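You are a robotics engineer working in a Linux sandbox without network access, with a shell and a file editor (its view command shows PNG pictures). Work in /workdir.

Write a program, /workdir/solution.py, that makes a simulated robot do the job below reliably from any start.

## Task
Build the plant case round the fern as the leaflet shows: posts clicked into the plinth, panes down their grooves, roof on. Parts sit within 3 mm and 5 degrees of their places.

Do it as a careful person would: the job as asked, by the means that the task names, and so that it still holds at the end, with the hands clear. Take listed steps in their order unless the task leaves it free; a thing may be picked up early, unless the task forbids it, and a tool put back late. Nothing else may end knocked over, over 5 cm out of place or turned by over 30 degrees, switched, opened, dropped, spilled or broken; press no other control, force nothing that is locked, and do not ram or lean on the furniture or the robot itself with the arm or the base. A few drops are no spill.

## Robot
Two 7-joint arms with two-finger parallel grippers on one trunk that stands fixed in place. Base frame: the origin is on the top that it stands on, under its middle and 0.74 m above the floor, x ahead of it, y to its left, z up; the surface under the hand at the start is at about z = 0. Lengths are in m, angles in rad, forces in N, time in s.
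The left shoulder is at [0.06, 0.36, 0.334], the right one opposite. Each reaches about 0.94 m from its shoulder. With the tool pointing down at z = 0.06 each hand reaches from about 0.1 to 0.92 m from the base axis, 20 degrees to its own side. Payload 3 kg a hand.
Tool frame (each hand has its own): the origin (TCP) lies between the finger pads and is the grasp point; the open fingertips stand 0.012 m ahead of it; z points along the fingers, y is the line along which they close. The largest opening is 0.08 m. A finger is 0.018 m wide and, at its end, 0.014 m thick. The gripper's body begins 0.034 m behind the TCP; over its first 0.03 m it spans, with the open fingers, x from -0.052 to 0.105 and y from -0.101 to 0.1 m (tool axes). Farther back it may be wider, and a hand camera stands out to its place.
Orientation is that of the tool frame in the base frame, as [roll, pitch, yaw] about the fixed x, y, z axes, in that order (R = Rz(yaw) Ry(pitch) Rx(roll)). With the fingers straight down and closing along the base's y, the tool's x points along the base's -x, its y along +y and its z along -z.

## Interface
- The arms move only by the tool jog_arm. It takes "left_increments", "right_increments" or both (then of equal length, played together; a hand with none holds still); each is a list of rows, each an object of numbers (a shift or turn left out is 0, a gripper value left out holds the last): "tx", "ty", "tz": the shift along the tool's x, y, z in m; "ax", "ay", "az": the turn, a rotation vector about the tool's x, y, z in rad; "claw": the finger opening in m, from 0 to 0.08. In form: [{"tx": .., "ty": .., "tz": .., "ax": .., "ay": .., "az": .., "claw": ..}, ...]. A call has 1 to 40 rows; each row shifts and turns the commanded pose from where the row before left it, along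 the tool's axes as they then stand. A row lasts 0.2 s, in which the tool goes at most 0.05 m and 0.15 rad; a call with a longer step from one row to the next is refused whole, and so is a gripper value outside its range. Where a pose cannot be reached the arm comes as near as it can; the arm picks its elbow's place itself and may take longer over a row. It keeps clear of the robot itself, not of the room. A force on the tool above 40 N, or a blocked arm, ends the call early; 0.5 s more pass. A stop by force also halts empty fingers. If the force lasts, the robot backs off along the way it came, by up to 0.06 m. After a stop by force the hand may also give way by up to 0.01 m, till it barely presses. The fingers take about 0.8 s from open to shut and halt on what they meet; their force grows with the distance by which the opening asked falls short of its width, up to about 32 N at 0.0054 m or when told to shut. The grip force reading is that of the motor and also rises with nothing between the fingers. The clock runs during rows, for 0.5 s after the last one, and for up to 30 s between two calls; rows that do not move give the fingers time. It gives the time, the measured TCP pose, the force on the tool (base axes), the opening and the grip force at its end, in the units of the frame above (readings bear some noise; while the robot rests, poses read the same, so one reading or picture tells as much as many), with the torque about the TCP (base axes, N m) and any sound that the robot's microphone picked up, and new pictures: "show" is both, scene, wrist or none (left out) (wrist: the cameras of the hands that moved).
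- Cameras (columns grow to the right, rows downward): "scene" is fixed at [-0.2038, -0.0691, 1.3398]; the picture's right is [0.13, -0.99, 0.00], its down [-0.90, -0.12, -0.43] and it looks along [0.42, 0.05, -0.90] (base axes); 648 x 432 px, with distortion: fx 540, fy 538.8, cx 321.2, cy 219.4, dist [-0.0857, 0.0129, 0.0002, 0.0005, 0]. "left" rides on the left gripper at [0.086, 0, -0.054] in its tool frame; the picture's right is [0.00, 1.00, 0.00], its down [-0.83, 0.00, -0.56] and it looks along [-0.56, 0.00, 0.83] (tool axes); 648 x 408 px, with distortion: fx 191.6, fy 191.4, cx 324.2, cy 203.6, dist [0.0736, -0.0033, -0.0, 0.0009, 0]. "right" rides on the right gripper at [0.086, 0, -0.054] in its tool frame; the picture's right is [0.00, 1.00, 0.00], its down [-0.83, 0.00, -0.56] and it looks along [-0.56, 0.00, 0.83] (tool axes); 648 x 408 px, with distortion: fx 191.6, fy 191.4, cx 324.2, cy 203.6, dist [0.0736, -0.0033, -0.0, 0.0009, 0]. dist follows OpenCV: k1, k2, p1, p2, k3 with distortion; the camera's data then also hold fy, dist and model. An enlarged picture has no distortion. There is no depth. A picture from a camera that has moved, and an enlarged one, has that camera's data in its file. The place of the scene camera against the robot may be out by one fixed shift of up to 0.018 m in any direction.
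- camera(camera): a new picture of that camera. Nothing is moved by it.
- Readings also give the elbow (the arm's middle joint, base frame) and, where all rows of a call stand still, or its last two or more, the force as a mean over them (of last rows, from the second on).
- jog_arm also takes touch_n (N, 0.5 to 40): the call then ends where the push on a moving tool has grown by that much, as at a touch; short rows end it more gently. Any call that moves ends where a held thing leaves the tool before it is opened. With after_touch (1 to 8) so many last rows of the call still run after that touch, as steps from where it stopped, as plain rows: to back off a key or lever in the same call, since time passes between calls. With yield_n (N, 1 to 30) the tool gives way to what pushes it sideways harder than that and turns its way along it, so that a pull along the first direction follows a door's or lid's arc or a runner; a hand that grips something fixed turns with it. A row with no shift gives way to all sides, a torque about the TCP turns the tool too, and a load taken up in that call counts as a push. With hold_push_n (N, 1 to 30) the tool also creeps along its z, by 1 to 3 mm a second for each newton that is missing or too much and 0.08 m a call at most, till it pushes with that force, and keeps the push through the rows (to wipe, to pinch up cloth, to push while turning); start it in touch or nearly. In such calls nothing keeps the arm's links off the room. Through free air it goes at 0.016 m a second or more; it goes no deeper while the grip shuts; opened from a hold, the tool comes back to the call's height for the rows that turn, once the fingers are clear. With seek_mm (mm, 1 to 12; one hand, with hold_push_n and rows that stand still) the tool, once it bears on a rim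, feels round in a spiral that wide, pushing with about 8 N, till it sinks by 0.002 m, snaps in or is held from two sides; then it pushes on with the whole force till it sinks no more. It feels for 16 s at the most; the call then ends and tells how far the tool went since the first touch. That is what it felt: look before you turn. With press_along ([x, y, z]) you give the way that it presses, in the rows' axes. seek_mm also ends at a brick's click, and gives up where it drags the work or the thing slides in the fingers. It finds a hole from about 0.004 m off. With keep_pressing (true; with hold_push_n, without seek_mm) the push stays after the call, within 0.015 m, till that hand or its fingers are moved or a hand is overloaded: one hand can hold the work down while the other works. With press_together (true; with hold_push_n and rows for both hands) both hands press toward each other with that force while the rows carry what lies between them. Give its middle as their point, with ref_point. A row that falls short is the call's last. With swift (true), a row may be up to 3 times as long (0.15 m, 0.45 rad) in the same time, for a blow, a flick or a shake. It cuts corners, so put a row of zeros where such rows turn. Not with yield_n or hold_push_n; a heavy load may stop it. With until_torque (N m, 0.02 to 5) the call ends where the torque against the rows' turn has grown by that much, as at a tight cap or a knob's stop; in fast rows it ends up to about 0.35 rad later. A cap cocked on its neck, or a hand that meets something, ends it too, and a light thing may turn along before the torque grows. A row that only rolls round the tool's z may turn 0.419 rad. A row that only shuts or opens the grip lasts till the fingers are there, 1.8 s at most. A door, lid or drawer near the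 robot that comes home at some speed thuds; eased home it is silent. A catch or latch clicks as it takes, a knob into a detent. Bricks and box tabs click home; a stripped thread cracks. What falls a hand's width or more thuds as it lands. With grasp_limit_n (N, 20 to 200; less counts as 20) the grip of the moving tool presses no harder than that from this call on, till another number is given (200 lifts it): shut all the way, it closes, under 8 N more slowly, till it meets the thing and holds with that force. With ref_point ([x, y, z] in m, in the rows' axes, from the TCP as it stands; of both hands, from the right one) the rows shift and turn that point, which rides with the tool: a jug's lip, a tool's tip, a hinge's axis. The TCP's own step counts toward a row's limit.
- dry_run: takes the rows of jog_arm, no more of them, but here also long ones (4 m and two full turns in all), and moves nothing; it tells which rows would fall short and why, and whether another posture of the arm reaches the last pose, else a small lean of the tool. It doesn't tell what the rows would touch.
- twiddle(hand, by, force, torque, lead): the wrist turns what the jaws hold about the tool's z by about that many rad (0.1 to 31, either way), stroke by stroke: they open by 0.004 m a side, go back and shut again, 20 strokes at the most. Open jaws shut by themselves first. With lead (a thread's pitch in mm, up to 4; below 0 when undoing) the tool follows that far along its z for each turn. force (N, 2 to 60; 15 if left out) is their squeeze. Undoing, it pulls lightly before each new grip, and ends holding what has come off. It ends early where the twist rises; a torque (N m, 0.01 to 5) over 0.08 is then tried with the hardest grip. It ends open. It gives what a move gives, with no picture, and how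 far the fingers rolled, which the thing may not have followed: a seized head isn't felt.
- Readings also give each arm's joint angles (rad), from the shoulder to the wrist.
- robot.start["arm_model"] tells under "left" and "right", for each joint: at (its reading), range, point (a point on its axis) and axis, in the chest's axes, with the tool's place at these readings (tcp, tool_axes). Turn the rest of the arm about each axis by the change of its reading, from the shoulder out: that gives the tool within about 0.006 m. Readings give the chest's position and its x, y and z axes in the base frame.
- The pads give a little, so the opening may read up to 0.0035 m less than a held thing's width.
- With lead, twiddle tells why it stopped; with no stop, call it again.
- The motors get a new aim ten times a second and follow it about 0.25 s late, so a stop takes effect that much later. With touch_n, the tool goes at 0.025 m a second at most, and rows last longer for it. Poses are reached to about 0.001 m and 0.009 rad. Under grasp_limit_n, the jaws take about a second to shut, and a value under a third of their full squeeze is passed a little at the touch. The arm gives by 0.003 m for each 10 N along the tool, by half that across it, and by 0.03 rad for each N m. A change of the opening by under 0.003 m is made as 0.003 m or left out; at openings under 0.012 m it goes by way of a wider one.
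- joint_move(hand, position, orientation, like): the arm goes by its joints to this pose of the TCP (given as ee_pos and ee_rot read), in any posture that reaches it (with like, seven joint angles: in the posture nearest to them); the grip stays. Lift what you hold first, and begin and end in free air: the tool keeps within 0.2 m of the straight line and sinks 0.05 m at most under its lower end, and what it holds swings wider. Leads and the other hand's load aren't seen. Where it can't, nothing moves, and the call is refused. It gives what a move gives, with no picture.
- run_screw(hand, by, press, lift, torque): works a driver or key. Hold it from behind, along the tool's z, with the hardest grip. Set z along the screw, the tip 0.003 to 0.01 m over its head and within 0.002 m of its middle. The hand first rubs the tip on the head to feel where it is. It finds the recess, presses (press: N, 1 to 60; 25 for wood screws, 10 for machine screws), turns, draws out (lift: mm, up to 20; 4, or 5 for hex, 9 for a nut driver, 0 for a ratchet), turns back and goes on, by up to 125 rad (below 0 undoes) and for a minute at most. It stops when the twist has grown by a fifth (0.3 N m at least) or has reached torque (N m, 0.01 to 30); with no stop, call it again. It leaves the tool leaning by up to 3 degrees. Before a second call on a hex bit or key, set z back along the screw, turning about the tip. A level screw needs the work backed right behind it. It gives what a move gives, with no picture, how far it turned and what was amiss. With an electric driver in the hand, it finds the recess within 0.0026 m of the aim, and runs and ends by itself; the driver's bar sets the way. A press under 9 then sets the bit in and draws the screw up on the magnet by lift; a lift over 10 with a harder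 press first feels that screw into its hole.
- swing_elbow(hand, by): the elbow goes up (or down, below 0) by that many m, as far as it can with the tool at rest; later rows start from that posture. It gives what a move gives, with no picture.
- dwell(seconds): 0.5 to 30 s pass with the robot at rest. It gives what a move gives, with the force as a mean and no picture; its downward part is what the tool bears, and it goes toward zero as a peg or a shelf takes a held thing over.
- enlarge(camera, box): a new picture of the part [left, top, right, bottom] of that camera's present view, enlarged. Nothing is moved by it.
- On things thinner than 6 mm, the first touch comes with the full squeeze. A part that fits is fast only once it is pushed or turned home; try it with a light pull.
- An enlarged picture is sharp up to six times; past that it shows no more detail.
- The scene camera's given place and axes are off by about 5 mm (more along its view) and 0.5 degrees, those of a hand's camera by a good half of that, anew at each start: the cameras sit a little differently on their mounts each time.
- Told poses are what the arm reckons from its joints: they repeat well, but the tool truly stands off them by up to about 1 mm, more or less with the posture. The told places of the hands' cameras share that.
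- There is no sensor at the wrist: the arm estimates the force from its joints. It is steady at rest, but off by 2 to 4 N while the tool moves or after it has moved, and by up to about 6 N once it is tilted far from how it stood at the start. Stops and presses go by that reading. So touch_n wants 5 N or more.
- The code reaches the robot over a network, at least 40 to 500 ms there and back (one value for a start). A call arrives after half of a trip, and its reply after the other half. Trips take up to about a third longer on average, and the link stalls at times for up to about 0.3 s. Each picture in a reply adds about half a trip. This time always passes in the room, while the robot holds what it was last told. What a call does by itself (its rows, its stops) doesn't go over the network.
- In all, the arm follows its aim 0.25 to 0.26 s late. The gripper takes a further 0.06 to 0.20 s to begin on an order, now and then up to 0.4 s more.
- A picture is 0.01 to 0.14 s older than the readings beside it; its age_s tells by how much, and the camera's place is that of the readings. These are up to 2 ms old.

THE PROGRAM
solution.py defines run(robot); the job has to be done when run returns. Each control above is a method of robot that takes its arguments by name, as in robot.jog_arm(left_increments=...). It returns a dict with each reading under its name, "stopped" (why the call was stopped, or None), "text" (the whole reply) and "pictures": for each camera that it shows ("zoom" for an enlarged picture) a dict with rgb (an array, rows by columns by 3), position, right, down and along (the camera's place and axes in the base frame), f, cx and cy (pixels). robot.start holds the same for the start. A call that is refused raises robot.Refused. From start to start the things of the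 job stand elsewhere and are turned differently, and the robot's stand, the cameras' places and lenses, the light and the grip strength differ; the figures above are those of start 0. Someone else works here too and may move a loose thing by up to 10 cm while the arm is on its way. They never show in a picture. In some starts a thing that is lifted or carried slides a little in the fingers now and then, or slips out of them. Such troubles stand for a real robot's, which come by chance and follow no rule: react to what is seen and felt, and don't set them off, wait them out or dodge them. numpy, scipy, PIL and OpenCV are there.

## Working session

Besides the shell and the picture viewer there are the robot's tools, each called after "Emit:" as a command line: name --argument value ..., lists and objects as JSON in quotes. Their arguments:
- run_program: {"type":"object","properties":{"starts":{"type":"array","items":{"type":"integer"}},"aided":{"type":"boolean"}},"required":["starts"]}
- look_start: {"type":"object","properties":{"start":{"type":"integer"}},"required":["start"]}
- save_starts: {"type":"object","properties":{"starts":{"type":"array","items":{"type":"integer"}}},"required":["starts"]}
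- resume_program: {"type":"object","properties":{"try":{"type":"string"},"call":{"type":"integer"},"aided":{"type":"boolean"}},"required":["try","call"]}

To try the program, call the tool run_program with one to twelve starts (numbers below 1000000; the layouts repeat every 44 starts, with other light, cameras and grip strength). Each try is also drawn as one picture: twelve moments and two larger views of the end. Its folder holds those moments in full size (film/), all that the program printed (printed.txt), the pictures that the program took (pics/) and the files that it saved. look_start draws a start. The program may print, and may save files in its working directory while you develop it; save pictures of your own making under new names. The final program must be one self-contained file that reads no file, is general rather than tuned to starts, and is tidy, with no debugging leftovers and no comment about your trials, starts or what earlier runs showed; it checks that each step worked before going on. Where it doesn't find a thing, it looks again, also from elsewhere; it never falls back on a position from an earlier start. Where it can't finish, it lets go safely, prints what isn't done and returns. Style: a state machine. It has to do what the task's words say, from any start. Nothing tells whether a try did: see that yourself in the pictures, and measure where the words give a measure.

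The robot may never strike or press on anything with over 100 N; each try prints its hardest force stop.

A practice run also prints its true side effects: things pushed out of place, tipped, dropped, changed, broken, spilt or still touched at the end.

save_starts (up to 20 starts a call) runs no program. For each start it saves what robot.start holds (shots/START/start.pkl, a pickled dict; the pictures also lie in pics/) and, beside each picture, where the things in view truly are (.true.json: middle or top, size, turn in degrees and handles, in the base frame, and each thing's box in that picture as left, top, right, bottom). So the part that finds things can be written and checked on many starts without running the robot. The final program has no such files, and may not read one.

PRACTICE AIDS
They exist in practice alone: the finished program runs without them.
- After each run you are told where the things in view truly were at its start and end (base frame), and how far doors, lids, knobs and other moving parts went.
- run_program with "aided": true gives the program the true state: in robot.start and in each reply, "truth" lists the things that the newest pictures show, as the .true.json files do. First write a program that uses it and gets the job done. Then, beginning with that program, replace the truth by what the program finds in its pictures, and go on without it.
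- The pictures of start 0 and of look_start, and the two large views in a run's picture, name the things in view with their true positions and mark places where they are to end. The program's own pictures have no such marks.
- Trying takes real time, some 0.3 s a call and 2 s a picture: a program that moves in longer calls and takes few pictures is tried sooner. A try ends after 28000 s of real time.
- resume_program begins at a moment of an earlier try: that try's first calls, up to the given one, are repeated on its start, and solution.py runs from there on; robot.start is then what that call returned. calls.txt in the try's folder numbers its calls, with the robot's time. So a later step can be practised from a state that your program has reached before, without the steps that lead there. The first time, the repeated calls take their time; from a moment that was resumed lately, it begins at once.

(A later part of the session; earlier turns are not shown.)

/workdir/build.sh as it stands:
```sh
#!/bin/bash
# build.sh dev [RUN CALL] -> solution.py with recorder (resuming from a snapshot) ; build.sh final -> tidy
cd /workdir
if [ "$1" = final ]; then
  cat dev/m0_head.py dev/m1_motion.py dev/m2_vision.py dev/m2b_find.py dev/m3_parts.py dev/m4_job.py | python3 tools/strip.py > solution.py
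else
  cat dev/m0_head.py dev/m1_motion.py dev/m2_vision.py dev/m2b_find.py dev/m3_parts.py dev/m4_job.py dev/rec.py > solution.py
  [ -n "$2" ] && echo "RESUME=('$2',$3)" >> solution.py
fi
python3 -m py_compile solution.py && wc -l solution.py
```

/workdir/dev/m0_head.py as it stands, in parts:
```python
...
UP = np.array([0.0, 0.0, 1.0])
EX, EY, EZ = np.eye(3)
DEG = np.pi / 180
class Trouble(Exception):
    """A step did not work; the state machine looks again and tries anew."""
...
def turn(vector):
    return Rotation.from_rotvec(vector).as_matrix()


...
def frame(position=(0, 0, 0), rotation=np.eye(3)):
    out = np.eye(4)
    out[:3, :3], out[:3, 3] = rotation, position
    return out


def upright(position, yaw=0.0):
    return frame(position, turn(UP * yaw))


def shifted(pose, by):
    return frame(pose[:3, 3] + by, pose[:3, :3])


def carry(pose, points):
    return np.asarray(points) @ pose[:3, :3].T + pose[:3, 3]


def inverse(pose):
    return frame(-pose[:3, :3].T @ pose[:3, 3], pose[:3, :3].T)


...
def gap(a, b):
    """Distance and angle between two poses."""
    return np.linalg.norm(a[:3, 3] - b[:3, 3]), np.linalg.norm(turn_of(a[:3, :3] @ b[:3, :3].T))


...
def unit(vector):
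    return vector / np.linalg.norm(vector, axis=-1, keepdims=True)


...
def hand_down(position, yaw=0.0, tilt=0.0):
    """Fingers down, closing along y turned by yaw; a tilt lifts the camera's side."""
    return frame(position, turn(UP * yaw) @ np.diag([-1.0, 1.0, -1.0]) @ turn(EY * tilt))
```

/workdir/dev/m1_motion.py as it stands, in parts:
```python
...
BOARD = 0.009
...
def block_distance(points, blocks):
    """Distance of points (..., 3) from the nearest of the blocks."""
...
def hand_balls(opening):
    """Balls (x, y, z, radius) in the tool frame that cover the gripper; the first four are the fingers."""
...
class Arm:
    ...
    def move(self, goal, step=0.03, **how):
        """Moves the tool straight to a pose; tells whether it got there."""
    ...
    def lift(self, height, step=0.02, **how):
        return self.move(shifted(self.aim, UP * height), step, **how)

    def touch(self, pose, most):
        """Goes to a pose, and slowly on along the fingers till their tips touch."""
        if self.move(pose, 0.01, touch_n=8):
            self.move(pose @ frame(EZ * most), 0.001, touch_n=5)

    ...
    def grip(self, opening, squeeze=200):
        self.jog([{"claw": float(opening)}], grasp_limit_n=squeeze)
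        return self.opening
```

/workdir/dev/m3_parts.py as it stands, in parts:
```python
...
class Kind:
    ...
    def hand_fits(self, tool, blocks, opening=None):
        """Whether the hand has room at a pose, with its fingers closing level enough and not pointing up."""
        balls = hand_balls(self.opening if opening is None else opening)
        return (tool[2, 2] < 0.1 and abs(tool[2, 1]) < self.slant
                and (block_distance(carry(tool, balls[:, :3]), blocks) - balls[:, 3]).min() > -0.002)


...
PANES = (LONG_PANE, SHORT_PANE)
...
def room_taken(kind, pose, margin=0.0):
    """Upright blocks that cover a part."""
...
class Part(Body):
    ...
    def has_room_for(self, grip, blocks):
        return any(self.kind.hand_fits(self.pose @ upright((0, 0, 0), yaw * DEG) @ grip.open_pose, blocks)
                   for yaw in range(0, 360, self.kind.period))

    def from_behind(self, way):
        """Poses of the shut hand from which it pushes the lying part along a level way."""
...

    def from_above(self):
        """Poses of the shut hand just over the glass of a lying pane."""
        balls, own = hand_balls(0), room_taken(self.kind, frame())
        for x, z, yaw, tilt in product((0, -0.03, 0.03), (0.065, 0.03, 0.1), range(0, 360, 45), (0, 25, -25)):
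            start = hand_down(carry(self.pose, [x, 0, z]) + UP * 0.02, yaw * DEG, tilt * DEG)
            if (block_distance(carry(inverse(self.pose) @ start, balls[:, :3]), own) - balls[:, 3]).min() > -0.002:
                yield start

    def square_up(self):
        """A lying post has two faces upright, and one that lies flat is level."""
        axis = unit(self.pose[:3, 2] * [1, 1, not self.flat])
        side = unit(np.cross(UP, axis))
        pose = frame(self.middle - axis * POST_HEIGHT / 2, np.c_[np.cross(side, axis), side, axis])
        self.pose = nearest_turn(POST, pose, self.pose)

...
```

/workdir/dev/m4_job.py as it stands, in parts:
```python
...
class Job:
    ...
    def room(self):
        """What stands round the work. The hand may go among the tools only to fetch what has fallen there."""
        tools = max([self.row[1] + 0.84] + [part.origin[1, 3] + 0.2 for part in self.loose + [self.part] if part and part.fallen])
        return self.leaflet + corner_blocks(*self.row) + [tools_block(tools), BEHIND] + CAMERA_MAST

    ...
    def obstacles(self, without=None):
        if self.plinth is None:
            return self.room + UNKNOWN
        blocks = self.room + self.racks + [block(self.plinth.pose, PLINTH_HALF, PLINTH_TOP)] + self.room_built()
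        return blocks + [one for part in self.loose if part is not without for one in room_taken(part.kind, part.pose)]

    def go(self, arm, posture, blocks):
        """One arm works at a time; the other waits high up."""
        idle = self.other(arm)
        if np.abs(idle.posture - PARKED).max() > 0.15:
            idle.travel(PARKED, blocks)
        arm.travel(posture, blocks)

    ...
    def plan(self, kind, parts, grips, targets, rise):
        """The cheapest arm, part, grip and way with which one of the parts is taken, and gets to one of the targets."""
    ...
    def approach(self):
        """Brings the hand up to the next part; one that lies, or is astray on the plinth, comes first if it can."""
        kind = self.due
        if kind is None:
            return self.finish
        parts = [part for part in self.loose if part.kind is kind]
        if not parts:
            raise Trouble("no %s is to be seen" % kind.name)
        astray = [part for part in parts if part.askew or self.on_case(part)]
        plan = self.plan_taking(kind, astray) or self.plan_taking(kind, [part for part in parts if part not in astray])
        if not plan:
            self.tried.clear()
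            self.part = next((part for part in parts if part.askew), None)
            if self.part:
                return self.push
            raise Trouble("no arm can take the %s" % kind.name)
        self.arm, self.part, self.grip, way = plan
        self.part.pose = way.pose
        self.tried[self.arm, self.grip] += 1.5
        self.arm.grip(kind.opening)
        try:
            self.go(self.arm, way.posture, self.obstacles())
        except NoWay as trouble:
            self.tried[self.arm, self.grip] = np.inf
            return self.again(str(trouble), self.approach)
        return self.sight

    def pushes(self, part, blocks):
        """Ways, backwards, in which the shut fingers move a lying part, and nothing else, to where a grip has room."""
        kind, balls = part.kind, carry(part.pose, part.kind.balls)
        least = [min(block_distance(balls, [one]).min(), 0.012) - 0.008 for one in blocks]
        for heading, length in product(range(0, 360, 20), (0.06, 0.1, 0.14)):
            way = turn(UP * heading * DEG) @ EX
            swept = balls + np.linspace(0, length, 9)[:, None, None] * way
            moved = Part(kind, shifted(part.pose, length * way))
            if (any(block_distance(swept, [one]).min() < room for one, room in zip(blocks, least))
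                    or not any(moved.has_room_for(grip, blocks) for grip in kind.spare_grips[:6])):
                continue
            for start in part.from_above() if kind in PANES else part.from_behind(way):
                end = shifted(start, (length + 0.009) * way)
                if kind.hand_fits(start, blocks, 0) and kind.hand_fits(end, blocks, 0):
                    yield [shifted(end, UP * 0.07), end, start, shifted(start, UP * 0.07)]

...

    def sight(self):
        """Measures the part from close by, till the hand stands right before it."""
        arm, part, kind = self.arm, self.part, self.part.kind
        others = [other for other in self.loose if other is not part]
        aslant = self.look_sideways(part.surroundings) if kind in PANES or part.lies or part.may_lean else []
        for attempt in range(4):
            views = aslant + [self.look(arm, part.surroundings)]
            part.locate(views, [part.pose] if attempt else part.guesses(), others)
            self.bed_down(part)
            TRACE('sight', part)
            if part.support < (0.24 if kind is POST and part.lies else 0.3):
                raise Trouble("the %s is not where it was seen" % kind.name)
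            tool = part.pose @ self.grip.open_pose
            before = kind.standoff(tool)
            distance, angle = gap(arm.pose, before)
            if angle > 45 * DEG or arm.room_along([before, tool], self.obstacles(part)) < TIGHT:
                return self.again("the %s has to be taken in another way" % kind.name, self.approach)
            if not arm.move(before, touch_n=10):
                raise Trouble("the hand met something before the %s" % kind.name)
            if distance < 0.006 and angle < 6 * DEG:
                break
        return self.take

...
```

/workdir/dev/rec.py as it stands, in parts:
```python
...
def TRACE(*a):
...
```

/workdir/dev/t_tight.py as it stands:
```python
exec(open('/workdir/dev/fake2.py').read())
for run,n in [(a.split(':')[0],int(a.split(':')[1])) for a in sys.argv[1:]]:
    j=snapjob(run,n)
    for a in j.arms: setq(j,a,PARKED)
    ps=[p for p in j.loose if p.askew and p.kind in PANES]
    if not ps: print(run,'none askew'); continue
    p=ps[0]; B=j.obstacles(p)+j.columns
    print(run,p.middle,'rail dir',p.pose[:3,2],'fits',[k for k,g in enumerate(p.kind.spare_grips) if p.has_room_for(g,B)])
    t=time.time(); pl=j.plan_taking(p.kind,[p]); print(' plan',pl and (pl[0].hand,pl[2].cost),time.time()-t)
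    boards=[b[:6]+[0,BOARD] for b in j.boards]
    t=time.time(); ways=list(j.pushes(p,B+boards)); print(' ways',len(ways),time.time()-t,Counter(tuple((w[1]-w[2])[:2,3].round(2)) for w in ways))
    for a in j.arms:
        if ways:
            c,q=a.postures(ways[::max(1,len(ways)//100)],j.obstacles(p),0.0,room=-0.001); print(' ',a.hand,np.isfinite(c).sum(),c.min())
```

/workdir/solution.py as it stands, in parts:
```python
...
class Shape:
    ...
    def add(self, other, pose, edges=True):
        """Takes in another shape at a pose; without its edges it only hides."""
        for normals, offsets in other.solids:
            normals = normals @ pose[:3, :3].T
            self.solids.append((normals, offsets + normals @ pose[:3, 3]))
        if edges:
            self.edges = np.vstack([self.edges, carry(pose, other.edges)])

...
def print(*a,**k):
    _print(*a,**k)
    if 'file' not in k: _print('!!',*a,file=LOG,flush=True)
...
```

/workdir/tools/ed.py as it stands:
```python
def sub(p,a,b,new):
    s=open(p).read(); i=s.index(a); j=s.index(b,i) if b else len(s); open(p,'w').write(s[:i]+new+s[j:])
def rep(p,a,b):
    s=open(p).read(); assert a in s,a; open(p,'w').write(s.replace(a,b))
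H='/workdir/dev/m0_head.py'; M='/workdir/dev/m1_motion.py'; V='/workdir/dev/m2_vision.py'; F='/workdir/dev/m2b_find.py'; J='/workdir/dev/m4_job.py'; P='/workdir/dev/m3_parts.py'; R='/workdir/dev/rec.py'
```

View /workdir/view/m1.png

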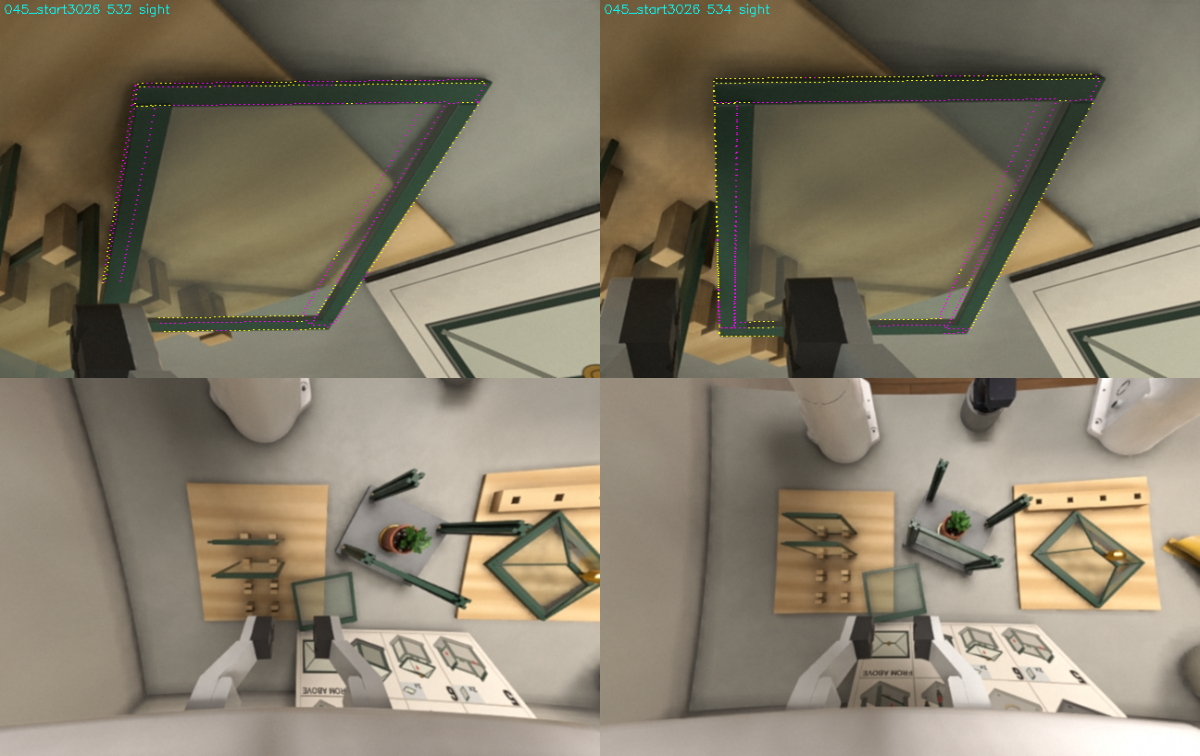

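```bash
cd /workdir && python3 - <<'E'
import sys; sys.path.insert(0,'tools')
from ed import *
sub(J,'    def pushes(self, part, blocks):','    def sight(self):','''    def pushes(self, part, blocks, spread):
        """Ways, backwards, in which the fingertips move a lying part, and nothing else, to where a grip has room."""
        kind, balls = part.kind, carry(part.pose, part.kind.balls)
        least = [min(block_distance(balls, [one]).min(), 0.012) - 0.008 for one in blocks]
        twists = (0, -45, 45, -90, 90) if spread else [0]
        for heading, length, twist in product(range(0, 360, 20), (0.03, 0.06, 0.1, 0.14), twists):
            way = turn(UP * heading * DEG) @ EX
            changes = [upright(part.middle + share * length * way, share * twist * DEG) @ frame(-part.middle)
                       for share in np.linspace(0, 1, 9)]
            swept, moved = np.array([carry(change, balls) for change in changes]), Part(kind, changes[-1] @ part.pose)
            if (any(block_distance(swept, [one]).min() < room for one, room in zip(blocks, least))
                    or not any(moved.has_room_for(grip, blocks) for grip in kind.spare_grips[:6])):
                continue
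            for start in part.from_above(spread) if spread else part.from_behind(way):
                end = shifted(changes[-1] @ start, 0.009 * way)
                if kind.hand_fits(start, blocks, spread) and kind.hand_fits(end, blocks, spread):
                    yield [shifted(end, UP * 0.07), end, start, shifted(start, UP * 0.07)]

    def push(self):
        """Moves a lying part out of a place in which it cannot be gripped. A pane is pressed on its glass and drawn along."""
        part, boards = self.part, [board[:6] + [0, BOARD] for board in self.boards]
        spread = 0.056 * (part.kind in PANES)       # fingertips that stand apart can turn it too
        ways = list(self.pushes(part, self.obstacles(part) + self.columns + boards, spread))
        ways = [ways[k] for k in self.random.permutation(len(ways))[:160]]
        choices = [(arm, *arm.postures(ways, self.obstacles(part), spread, room=-0.001)) for arm in self.arms if ways]
        if not any(np.isfinite(costs).any() for _, costs, _ in choices):
            raise Trouble("no arm can take the %s" % part.kind.name)
        turning = np.array([gap(way[1], way[2])[1] for way in ways])
        arm, costs, postures = min(choices, key=lambda choice: (choice[1] + turning).min())
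        best = np.argmin(costs + turning)
        _, end, start, _ = ways[best]
        self.arm = arm
        arm.grip(spread)
        self.go(arm, postures[best], self.obstacles())
        TRACE('push', part, start, end)
        if spread:
            arm.touch(start, 0.02)
            arm.move(end @ inverse(start) @ arm.aim, 0.005, hold_push_n=6, touch_n=12)
            arm.aim = arm.pose
            arm.lift(0.02)
        elif arm.move(start, 0.01, touch_n=6):
            arm.move(end, 0.005, touch_n=8)
            arm.move(shifted(arm.aim, 0.01 * (UP - unit((end - start)[:3, 3]))))
        self.part = None
        raise Trouble("the %s lay badly for a grip" % part.kind.name)

''')
rep(J,'''        if not plan:
            self.tried.clear()
            self.part = next''','''        if not plan or plan[2].pinch and self.tried[plan[0], plan[2]]:      # a pinch that has failed is not repeated
            self.tried.clear()
            self.part = next''')
sub(P,'    def from_above(self):','    def square_up','''    def from_above(self, opening):
        """Poses of the hand just over the glass of a lying pane."""
        balls, own = hand_balls(opening), room_taken(self.kind, frame())
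        for x, z, yaw, tilt in product((0, -0.02, 0.02), (0.062, 0.035, 0.09), range(0, 360, 45), (0, 25, -25)):
            start = hand_down(carry(self.pose, [x, 0, z]) + UP * 0.024, yaw * DEG, tilt * DEG)
            if (block_distance(carry(inverse(self.pose) @ start, balls[:, :3]), own) - balls[:, 3]).min() > -0.002:
                yield start

''')
s=open('dev/t_tight.py').read().replace('j.pushes(p,B+boards)','j.pushes(p,B+boards,.056)').replace('j.obstacles(p),0.0,','j.obstacles(p),0.056,').replace("Counter(tuple((w[1]-w[2])[:2,3].round(2)) for w in ways)","Counter(round(gap(w[1],w[2])[1]/DEG) for w in ways)").replace('len(ways)//100','len(ways)//160')
open('dev/t_tight.py','w').write(s)
E
python3 dev/t_tight.py 045_start3025:253 045_start3026:$(ls runs/045_start3026/s[0-9]*.pkl | tail -9 | head -1 | sed 's/.*\/s//;s/.pkl//') 044_start3013:66 044_start3016:63 044_start3020:67 044_start3009:65 044_start3018:64 | cut -c1-200; ls runs/045_start3025/s[0-9]*.pkl runs/045_start3026/s[0-9]*.pkl | xargs -n1 basename | tr '\n' ' '; grep -n "dropped by" -A1 runs/045_start302[56]/log.txt | cut -c1-100
```

```text
045_start3025 [ 0.478 -0.223  0.009] rail dir [0.986 0.169 0.003] fits []
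 plan None 0.12193107604980469
 ways 562 1.2108826637268066 Counter({45: 390, 90: 172})
  left 106 0.7795715254119336
  right 131 0.6046955871408227
045_start3026 [ 0.436 -0.184  0.023] rail dir [-0.818 -0.562  0.122] fits [6, 7, 12, 16, 23, 27]
 plan ('right', 5.0) 0.1502375602722168
 ways 2331 2.440279960632324 Counter({45: 1300, 0: 574, 90: 457})
  left 82 0.6462973044657317
  right 102 0.4438173647605848
044_start3013 [ 0.234 -0.332  0.01 ] rail dir [-0.996 -0.08   0.026] fits []
 plan None 0.12601995468139648
 ways 1413 2.4508461952209473 Counter({90: 770, 45: 552, 0: 91})
  left 39 1.9554943883372382
  right 0 inf
044_start3016 [0.132 0.049 0.002] rail dir [-0.943 -0.329  0.057] fits []
 plan None 0.1246194839477539
 ways 275 3.1642158031463623 Counter({90: 160, 45: 85, 0: 30})
  left 92 2.3100405672045383
  right 109 1.8122494475748794
044_start3020 [ 0.477 -0.094  0.007] rail dir [0.999 0.041 0.013] fits []
 plan None 0.12692785263061523
 ways 133 0.631685733795166 Counter({45: 66, 90: 47, 0: 20})
  left 92 0.6349708026509452
  right 84 0.5150684890642636
044_start3009 [ 0.489 -0.367  0.026] rail dir [ 0.921 -0.264 -0.288] fits [10, 12, 16, 21, 23, 27]
 plan None 0.5770578384399414
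 ways 2945 2.4517288208007812 Counter({45: 1823, 0: 904, 90: 218})
  left 0 inf
  right 125 0.19926838017909976
044_start3018 [ 0.312 -0.232  0.055] rail dir [-0.826 -0.002  0.564] fits []
 plan None 0.1199195384979248
 ways 82 0.6331839561462402 Counter({45: 36, 0: 28, 90: 18})
  left 32 0.7035132092862351
  right 3 8.534674300944179
s031.pkl s047.pkl s073.pkl s100.pkl s123.pkl s162.pkl s187.pkl s219.pkl s253.pkl s276.pkl s297.pkl s316.pkl s338.pkl s360.pkl s382.pkl s404.pkl s425.pkl s446.pkl s468.pkl s031.pkl s061.pkl s086.pkl s109.pkl s135.pkl s161.pkl s194.pkl s228.pkl s262.pkl s294.pkl s328.pkl s361.pkl s392.pkl s424.pkl s430.pkl s463.pkl s495.pkl s525.pkl runs/045_start3025/log.txt:432:!! dropped by the test
runs/045_start3025/log.txt-433-233 recover jog right t 377.0 [0.4485, -0.1752, 0.3313] [-2.956, 0.05
--
runs/045_start3026/log.txt:395:!! dropped by the test
runs/045_start3026/log.txt-396-208 recover jog right t 360.7 [0.4682, -0.1411, 0.2438] [-3.128, -0.0
```

```bash
cd /workdir && ./build.sh dev 045_start3025 253 && echo "UNTIL=7" >> solution.py; sed -n 252,255p runs/045_start3025/calls.txt | cut -c1-120
```

```text
2347 solution.py
252 398.9 s joint_move
253 399.0 s camera
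254 421.2 s jog_arm
255 422.0 s jog_arm
```

Emit:
resume_program --try "045_start3025" --call 253 --aided true

```text
start 3025: the program ran to its end; ended at 596 s after 86 calls; force stops 0; side effects: none; picture: runs/046_start3025/film.png
truly, at the start (base frame, m): slate plinth middle [0.323, -0.084, 0.015], turned 65.0 degrees; potted button fern middle [0.128, -0.126, 0.027], turned -82.0 degrees; long pane middle [0.488, -0.375, 0.075], turned -90.0 degrees; short pane middle [0.323, -0.375, 0.075], turned -90.0 degrees; short pane middle [0.378, -0.375, 0.075], turned -90.0 degrees; long pane middle [0.433, -0.375, 0.075], turned -90.0 degrees; hipped roof middle [0.39, 0.239, 0.047], turned 47.0 degrees; corner post middle [0.246, 0.342, 0.087], turned -89.0 degrees; corner post middle [0.248, 0.272, 0.087], turned -89.0 degrees; corner post middle [0.249, 0.202, 0.087], turned -89.0 degrees; corner post middle [0.251, 0.132, 0.087], turned -89.0 degrees; left case parts board middle [0.353, 0.239, 0.014], turned -89.0 degrees; right case parts board middle [0.37, -0.375, 0.019], turned -90.0 degrees; case leaflet middle [0.646, -0.082, 0.133], turned -91.0 degrees; potted snake plant middle [0.653, 0.485, 0.289], turned 90.0 degrees
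truly, at the end (base frame, m): slate plinth middle [0.323, -0.085, 0.015], turned 65.0 degrees; potted button fern middle [0.321, -0.084, 0.073], turned -96.0 degrees; long pane middle [0.377, -0.11, 0.088], turned 65.0 degrees; short pane middle [0.323, -0.375, 0.075], turned -90.0 degrees; short pane middle [0.378, -0.375, 0.075], turned -90.0 degrees; long pane middle [0.268, -0.058, 0.088], turned -115.0 degrees; hipped roof middle [0.39, 0.239, 0.047], turned 47.0 degrees; corner post middle [0.235, -0.132, 0.082], turned 65.0 degrees; corner post middle [0.302, 0.013, 0.082], turned 155.0 degrees; corner post middle [0.411, -0.037, 0.082], turned -25.0 degrees; corner post middle [0.343, -0.182, 0.082], turned -115.0 degrees; right case parts board middle [0.369, -0.375, 0.019], turned -90.0 degrees; left case parts board middle [0.353, 0.239, 0.014], turned -89.0 degrees; case leaflet middle [0.652, -0.082, 0.133], turned -89.0 degrees
the long pane lay badly for a grip
enough
t 596.1 calls 339 cpu 43 MB 549
```

```bash
cd /workdir && grep -A1 "# push\| push jog\|# sight" runs/046_start3025/log.txt | grep -v "^--\|sight jog" | cut -c1-250 | head -12; ./build.sh dev 045_start3026 228 && echo "UNTIL=7" >> solution.py
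```

```text
254 push jog right t 409.8 [0.2386, -0.1915, 0.336] [-3.142, -0.785, 3.14] F [0.4, 3.5, 0.2] o 0.0559 {'e': '-0.0 -0.1 -0.4'}  
255 push joi right t 412.5 [0.4778, -0.2432, 0.1052] [-3.14, -0.003, 3.142] F [0.1, 2.9, 0.7] o 0.0559 {'e': '0.4 -0.0 -0.2'}  
  # push <long pane [ 413.  -234.1    9.3] rot [-89.83  -5.5  -80.27] sup 0.00/0> [ 477.4 -243.2   35.4] rot [180.   0. 180.] [ 461.9 -212.3   35.4] rot [-180.    0. -135.]
    truth long pane [0.478, -0.223, 0.011] yaw -80.0 tilt 91 mine-true [-0.5  0.  -1.5] yaw -80.3 tilt 89.8
256 push jog right t 415.9 [0.4775, -0.2436, 0.0348] [-3.14, -0.003, 3.142] F [0.2, 2.5, -0.4] o 0.0559 {'touch_n': 8, 'e': '0.1 -0.4 -0.6'}  
257 push jog right t 419.0 [0.4776, -0.2432, 0.0248] [-3.14, -0.003, 3.142] F [-0.7, 0.9, 0.1] o 0.0559 {'touch_n': 5, 'e': '0.2 -0.0 9.4'} stopped in row 13 (right hand): the force on the tool changed by as much as was asked 
258 push jog right t 421.0 [0.4629, -0.2124, 0.0247] [-3.138, -0.002, -2.356] F [0.8, 0.7, 5.0] o 0.0559 {'touch_n': 12, 'e': '1.0 -0.1 -0.1'}  
259 push jog right t 422.0 [0.4615, -0.2129, 0.0418] [-3.138, -0.002, -2.356] F [-0.6, 2.3, -0.6] o 0.0559 {'e': '-1.4 -0.5 -2.9'}  
!! the long pane lay badly for a grip
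  # sight <long pane [ 409.  -251.4   11. ] rot [ 92.76   1.72 144.1 ] sup 0.43/0>
    truth long pane [0.45, -0.198, 0.009] yaw -36.0 tilt 93 mine-true [-2.6 -0.5 -1.1] yaw 144.1 tilt 92.8
2347 solution.py
```

Emit:
resume_program --try "045_start3026" --call 228 --aided true

```text
start 3026: the program ran to its end; ended at 664 s after 117 calls; force stops 0; side effects: none; picture: runs/047_start3026/film.png
truly, at the start (base frame, m): slate plinth middle [0.398, 0.037, 0.015], turned 4.0 degrees; potted button fern middle [0.147, -0.174, 0.051], turned 7.0 degrees; long pane middle [0.488, -0.275, 0.075], turned -90.0 degrees; short pane middle [0.323, -0.275, 0.075], turned -90.0 degrees; short pane middle [0.378, -0.275, 0.075], turned -90.0 degrees; long pane middle [0.433, -0.275, 0.075], turned -90.0 degrees; hipped roof middle [0.397, 0.361, 0.047], turned 142.0 degrees; corner post middle [0.256, 0.441, 0.087], turned -91.0 degrees; corner post middle [0.254, 0.371, 0.087], turned -91.0 degrees; corner post middle [0.252, 0.301, 0.087], turned -91.0 degrees; corner post middle [0.25, 0.231, 0.087], turned -91.0 degrees; potted snake plant middle [0.653, 0.585, 0.289], turned 90.0 degrees; case leaflet middle [0.642, 0.037, 0.133], turned -90.0 degrees; left case parts board middle [0.358, 0.333, 0.014], turned -91.0 degrees; yellow cloth middle [0.448, 0.648, 0.025], its own corners [[0.516, 0.712, 0.001], [0.461, 0.628, 0.001], [0.366, 0.516, 0.001], [0.409, 0.741, 0.004]], 25% lying open; right case parts board middle [0.37, -0.275, 0.019], turned -90.0 degrees
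truly, at the end (base frame, m): slate plinth middle [0.398, 0.037, 0.015], turned 4.0 degrees; potted button fern middle [0.398, 0.038, 0.073], turned 56.0 degrees; long pane middle [0.394, 0.097, 0.088], turned 4.0 degrees; short pane middle [0.323, -0.275, 0.075], turned -90.0 degrees; short pane middle [0.377, -0.28, 0.074], turned -90.0 degrees; long pane middle [0.402, -0.023, 0.088], turned 4.0 degrees; hipped roof middle [0.397, 0.361, 0.047], turned 142.0 degrees; corner post middle [0.323, -0.028, 0.082], turned -176.0 degrees; corner post middle [0.482, -0.017, 0.082], turned -176.0 degrees; corner post middle [0.314, 0.092, 0.082], turned -177.0 degrees; corner post middle [0.474, 0.103, 0.082], turned -86.0 degrees; case leaflet middle [0.642, 0.037, 0.133], turned -90.0 degrees; right case parts board middle [0.369, -0.275, 0.019], turned -90.0 degrees; left case parts board middle [0.358, 0.333, 0.014], turned -91.0 degrees
the fingers did not close on the long pane
the long pane lay badly for a grip
enough
t 663.0 calls 345 cpu 63 MB 569
```

```bash
cd /workdir && ./build.sh final && awk 'length>130{print FILENAME":"FNR": "length}' solution.py; grep -n "TRACE\|FIT(\|pickle\|open(" solution.py; cat > tools/unused.py <<'E'
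import ast,re,collections
s=open('/workdir/solution.py').read(); t=ast.parse(s); words=collections.Counter(re.findall(r'\w+',re.sub(r'""".*?"""|#.*','',s)))
names=set()
for n in ast.walk(t):
    if isinstance(n,(ast.FunctionDef,ast.ClassDef)): names.add(n.name)
    elif isinstance(n,ast.Name) and isinstance(n.ctx,ast.Store): names.add(n.id)
    elif isinstance(n,ast.Attribute) and isinstance(n.ctx,ast.Store): names.add(n.attr)
    elif isinstance(n,ast.alias): names.add(n.asname or n.name)
    elif isinstance(n,ast.arg): names.add(n.arg)
print([n for n in names if words[n]<2])
E
python3 tools/unused.py; python3 -m pyflakes solution.py 2>&1 | head; mkdir -p bak/048 && cp dev/m*.py bak/048/ && cp solution.py bak/048/final.py
```

```text
2207 solution.py
solution.py:1163: 132
[]
python3.13: No module named pyflakes
```

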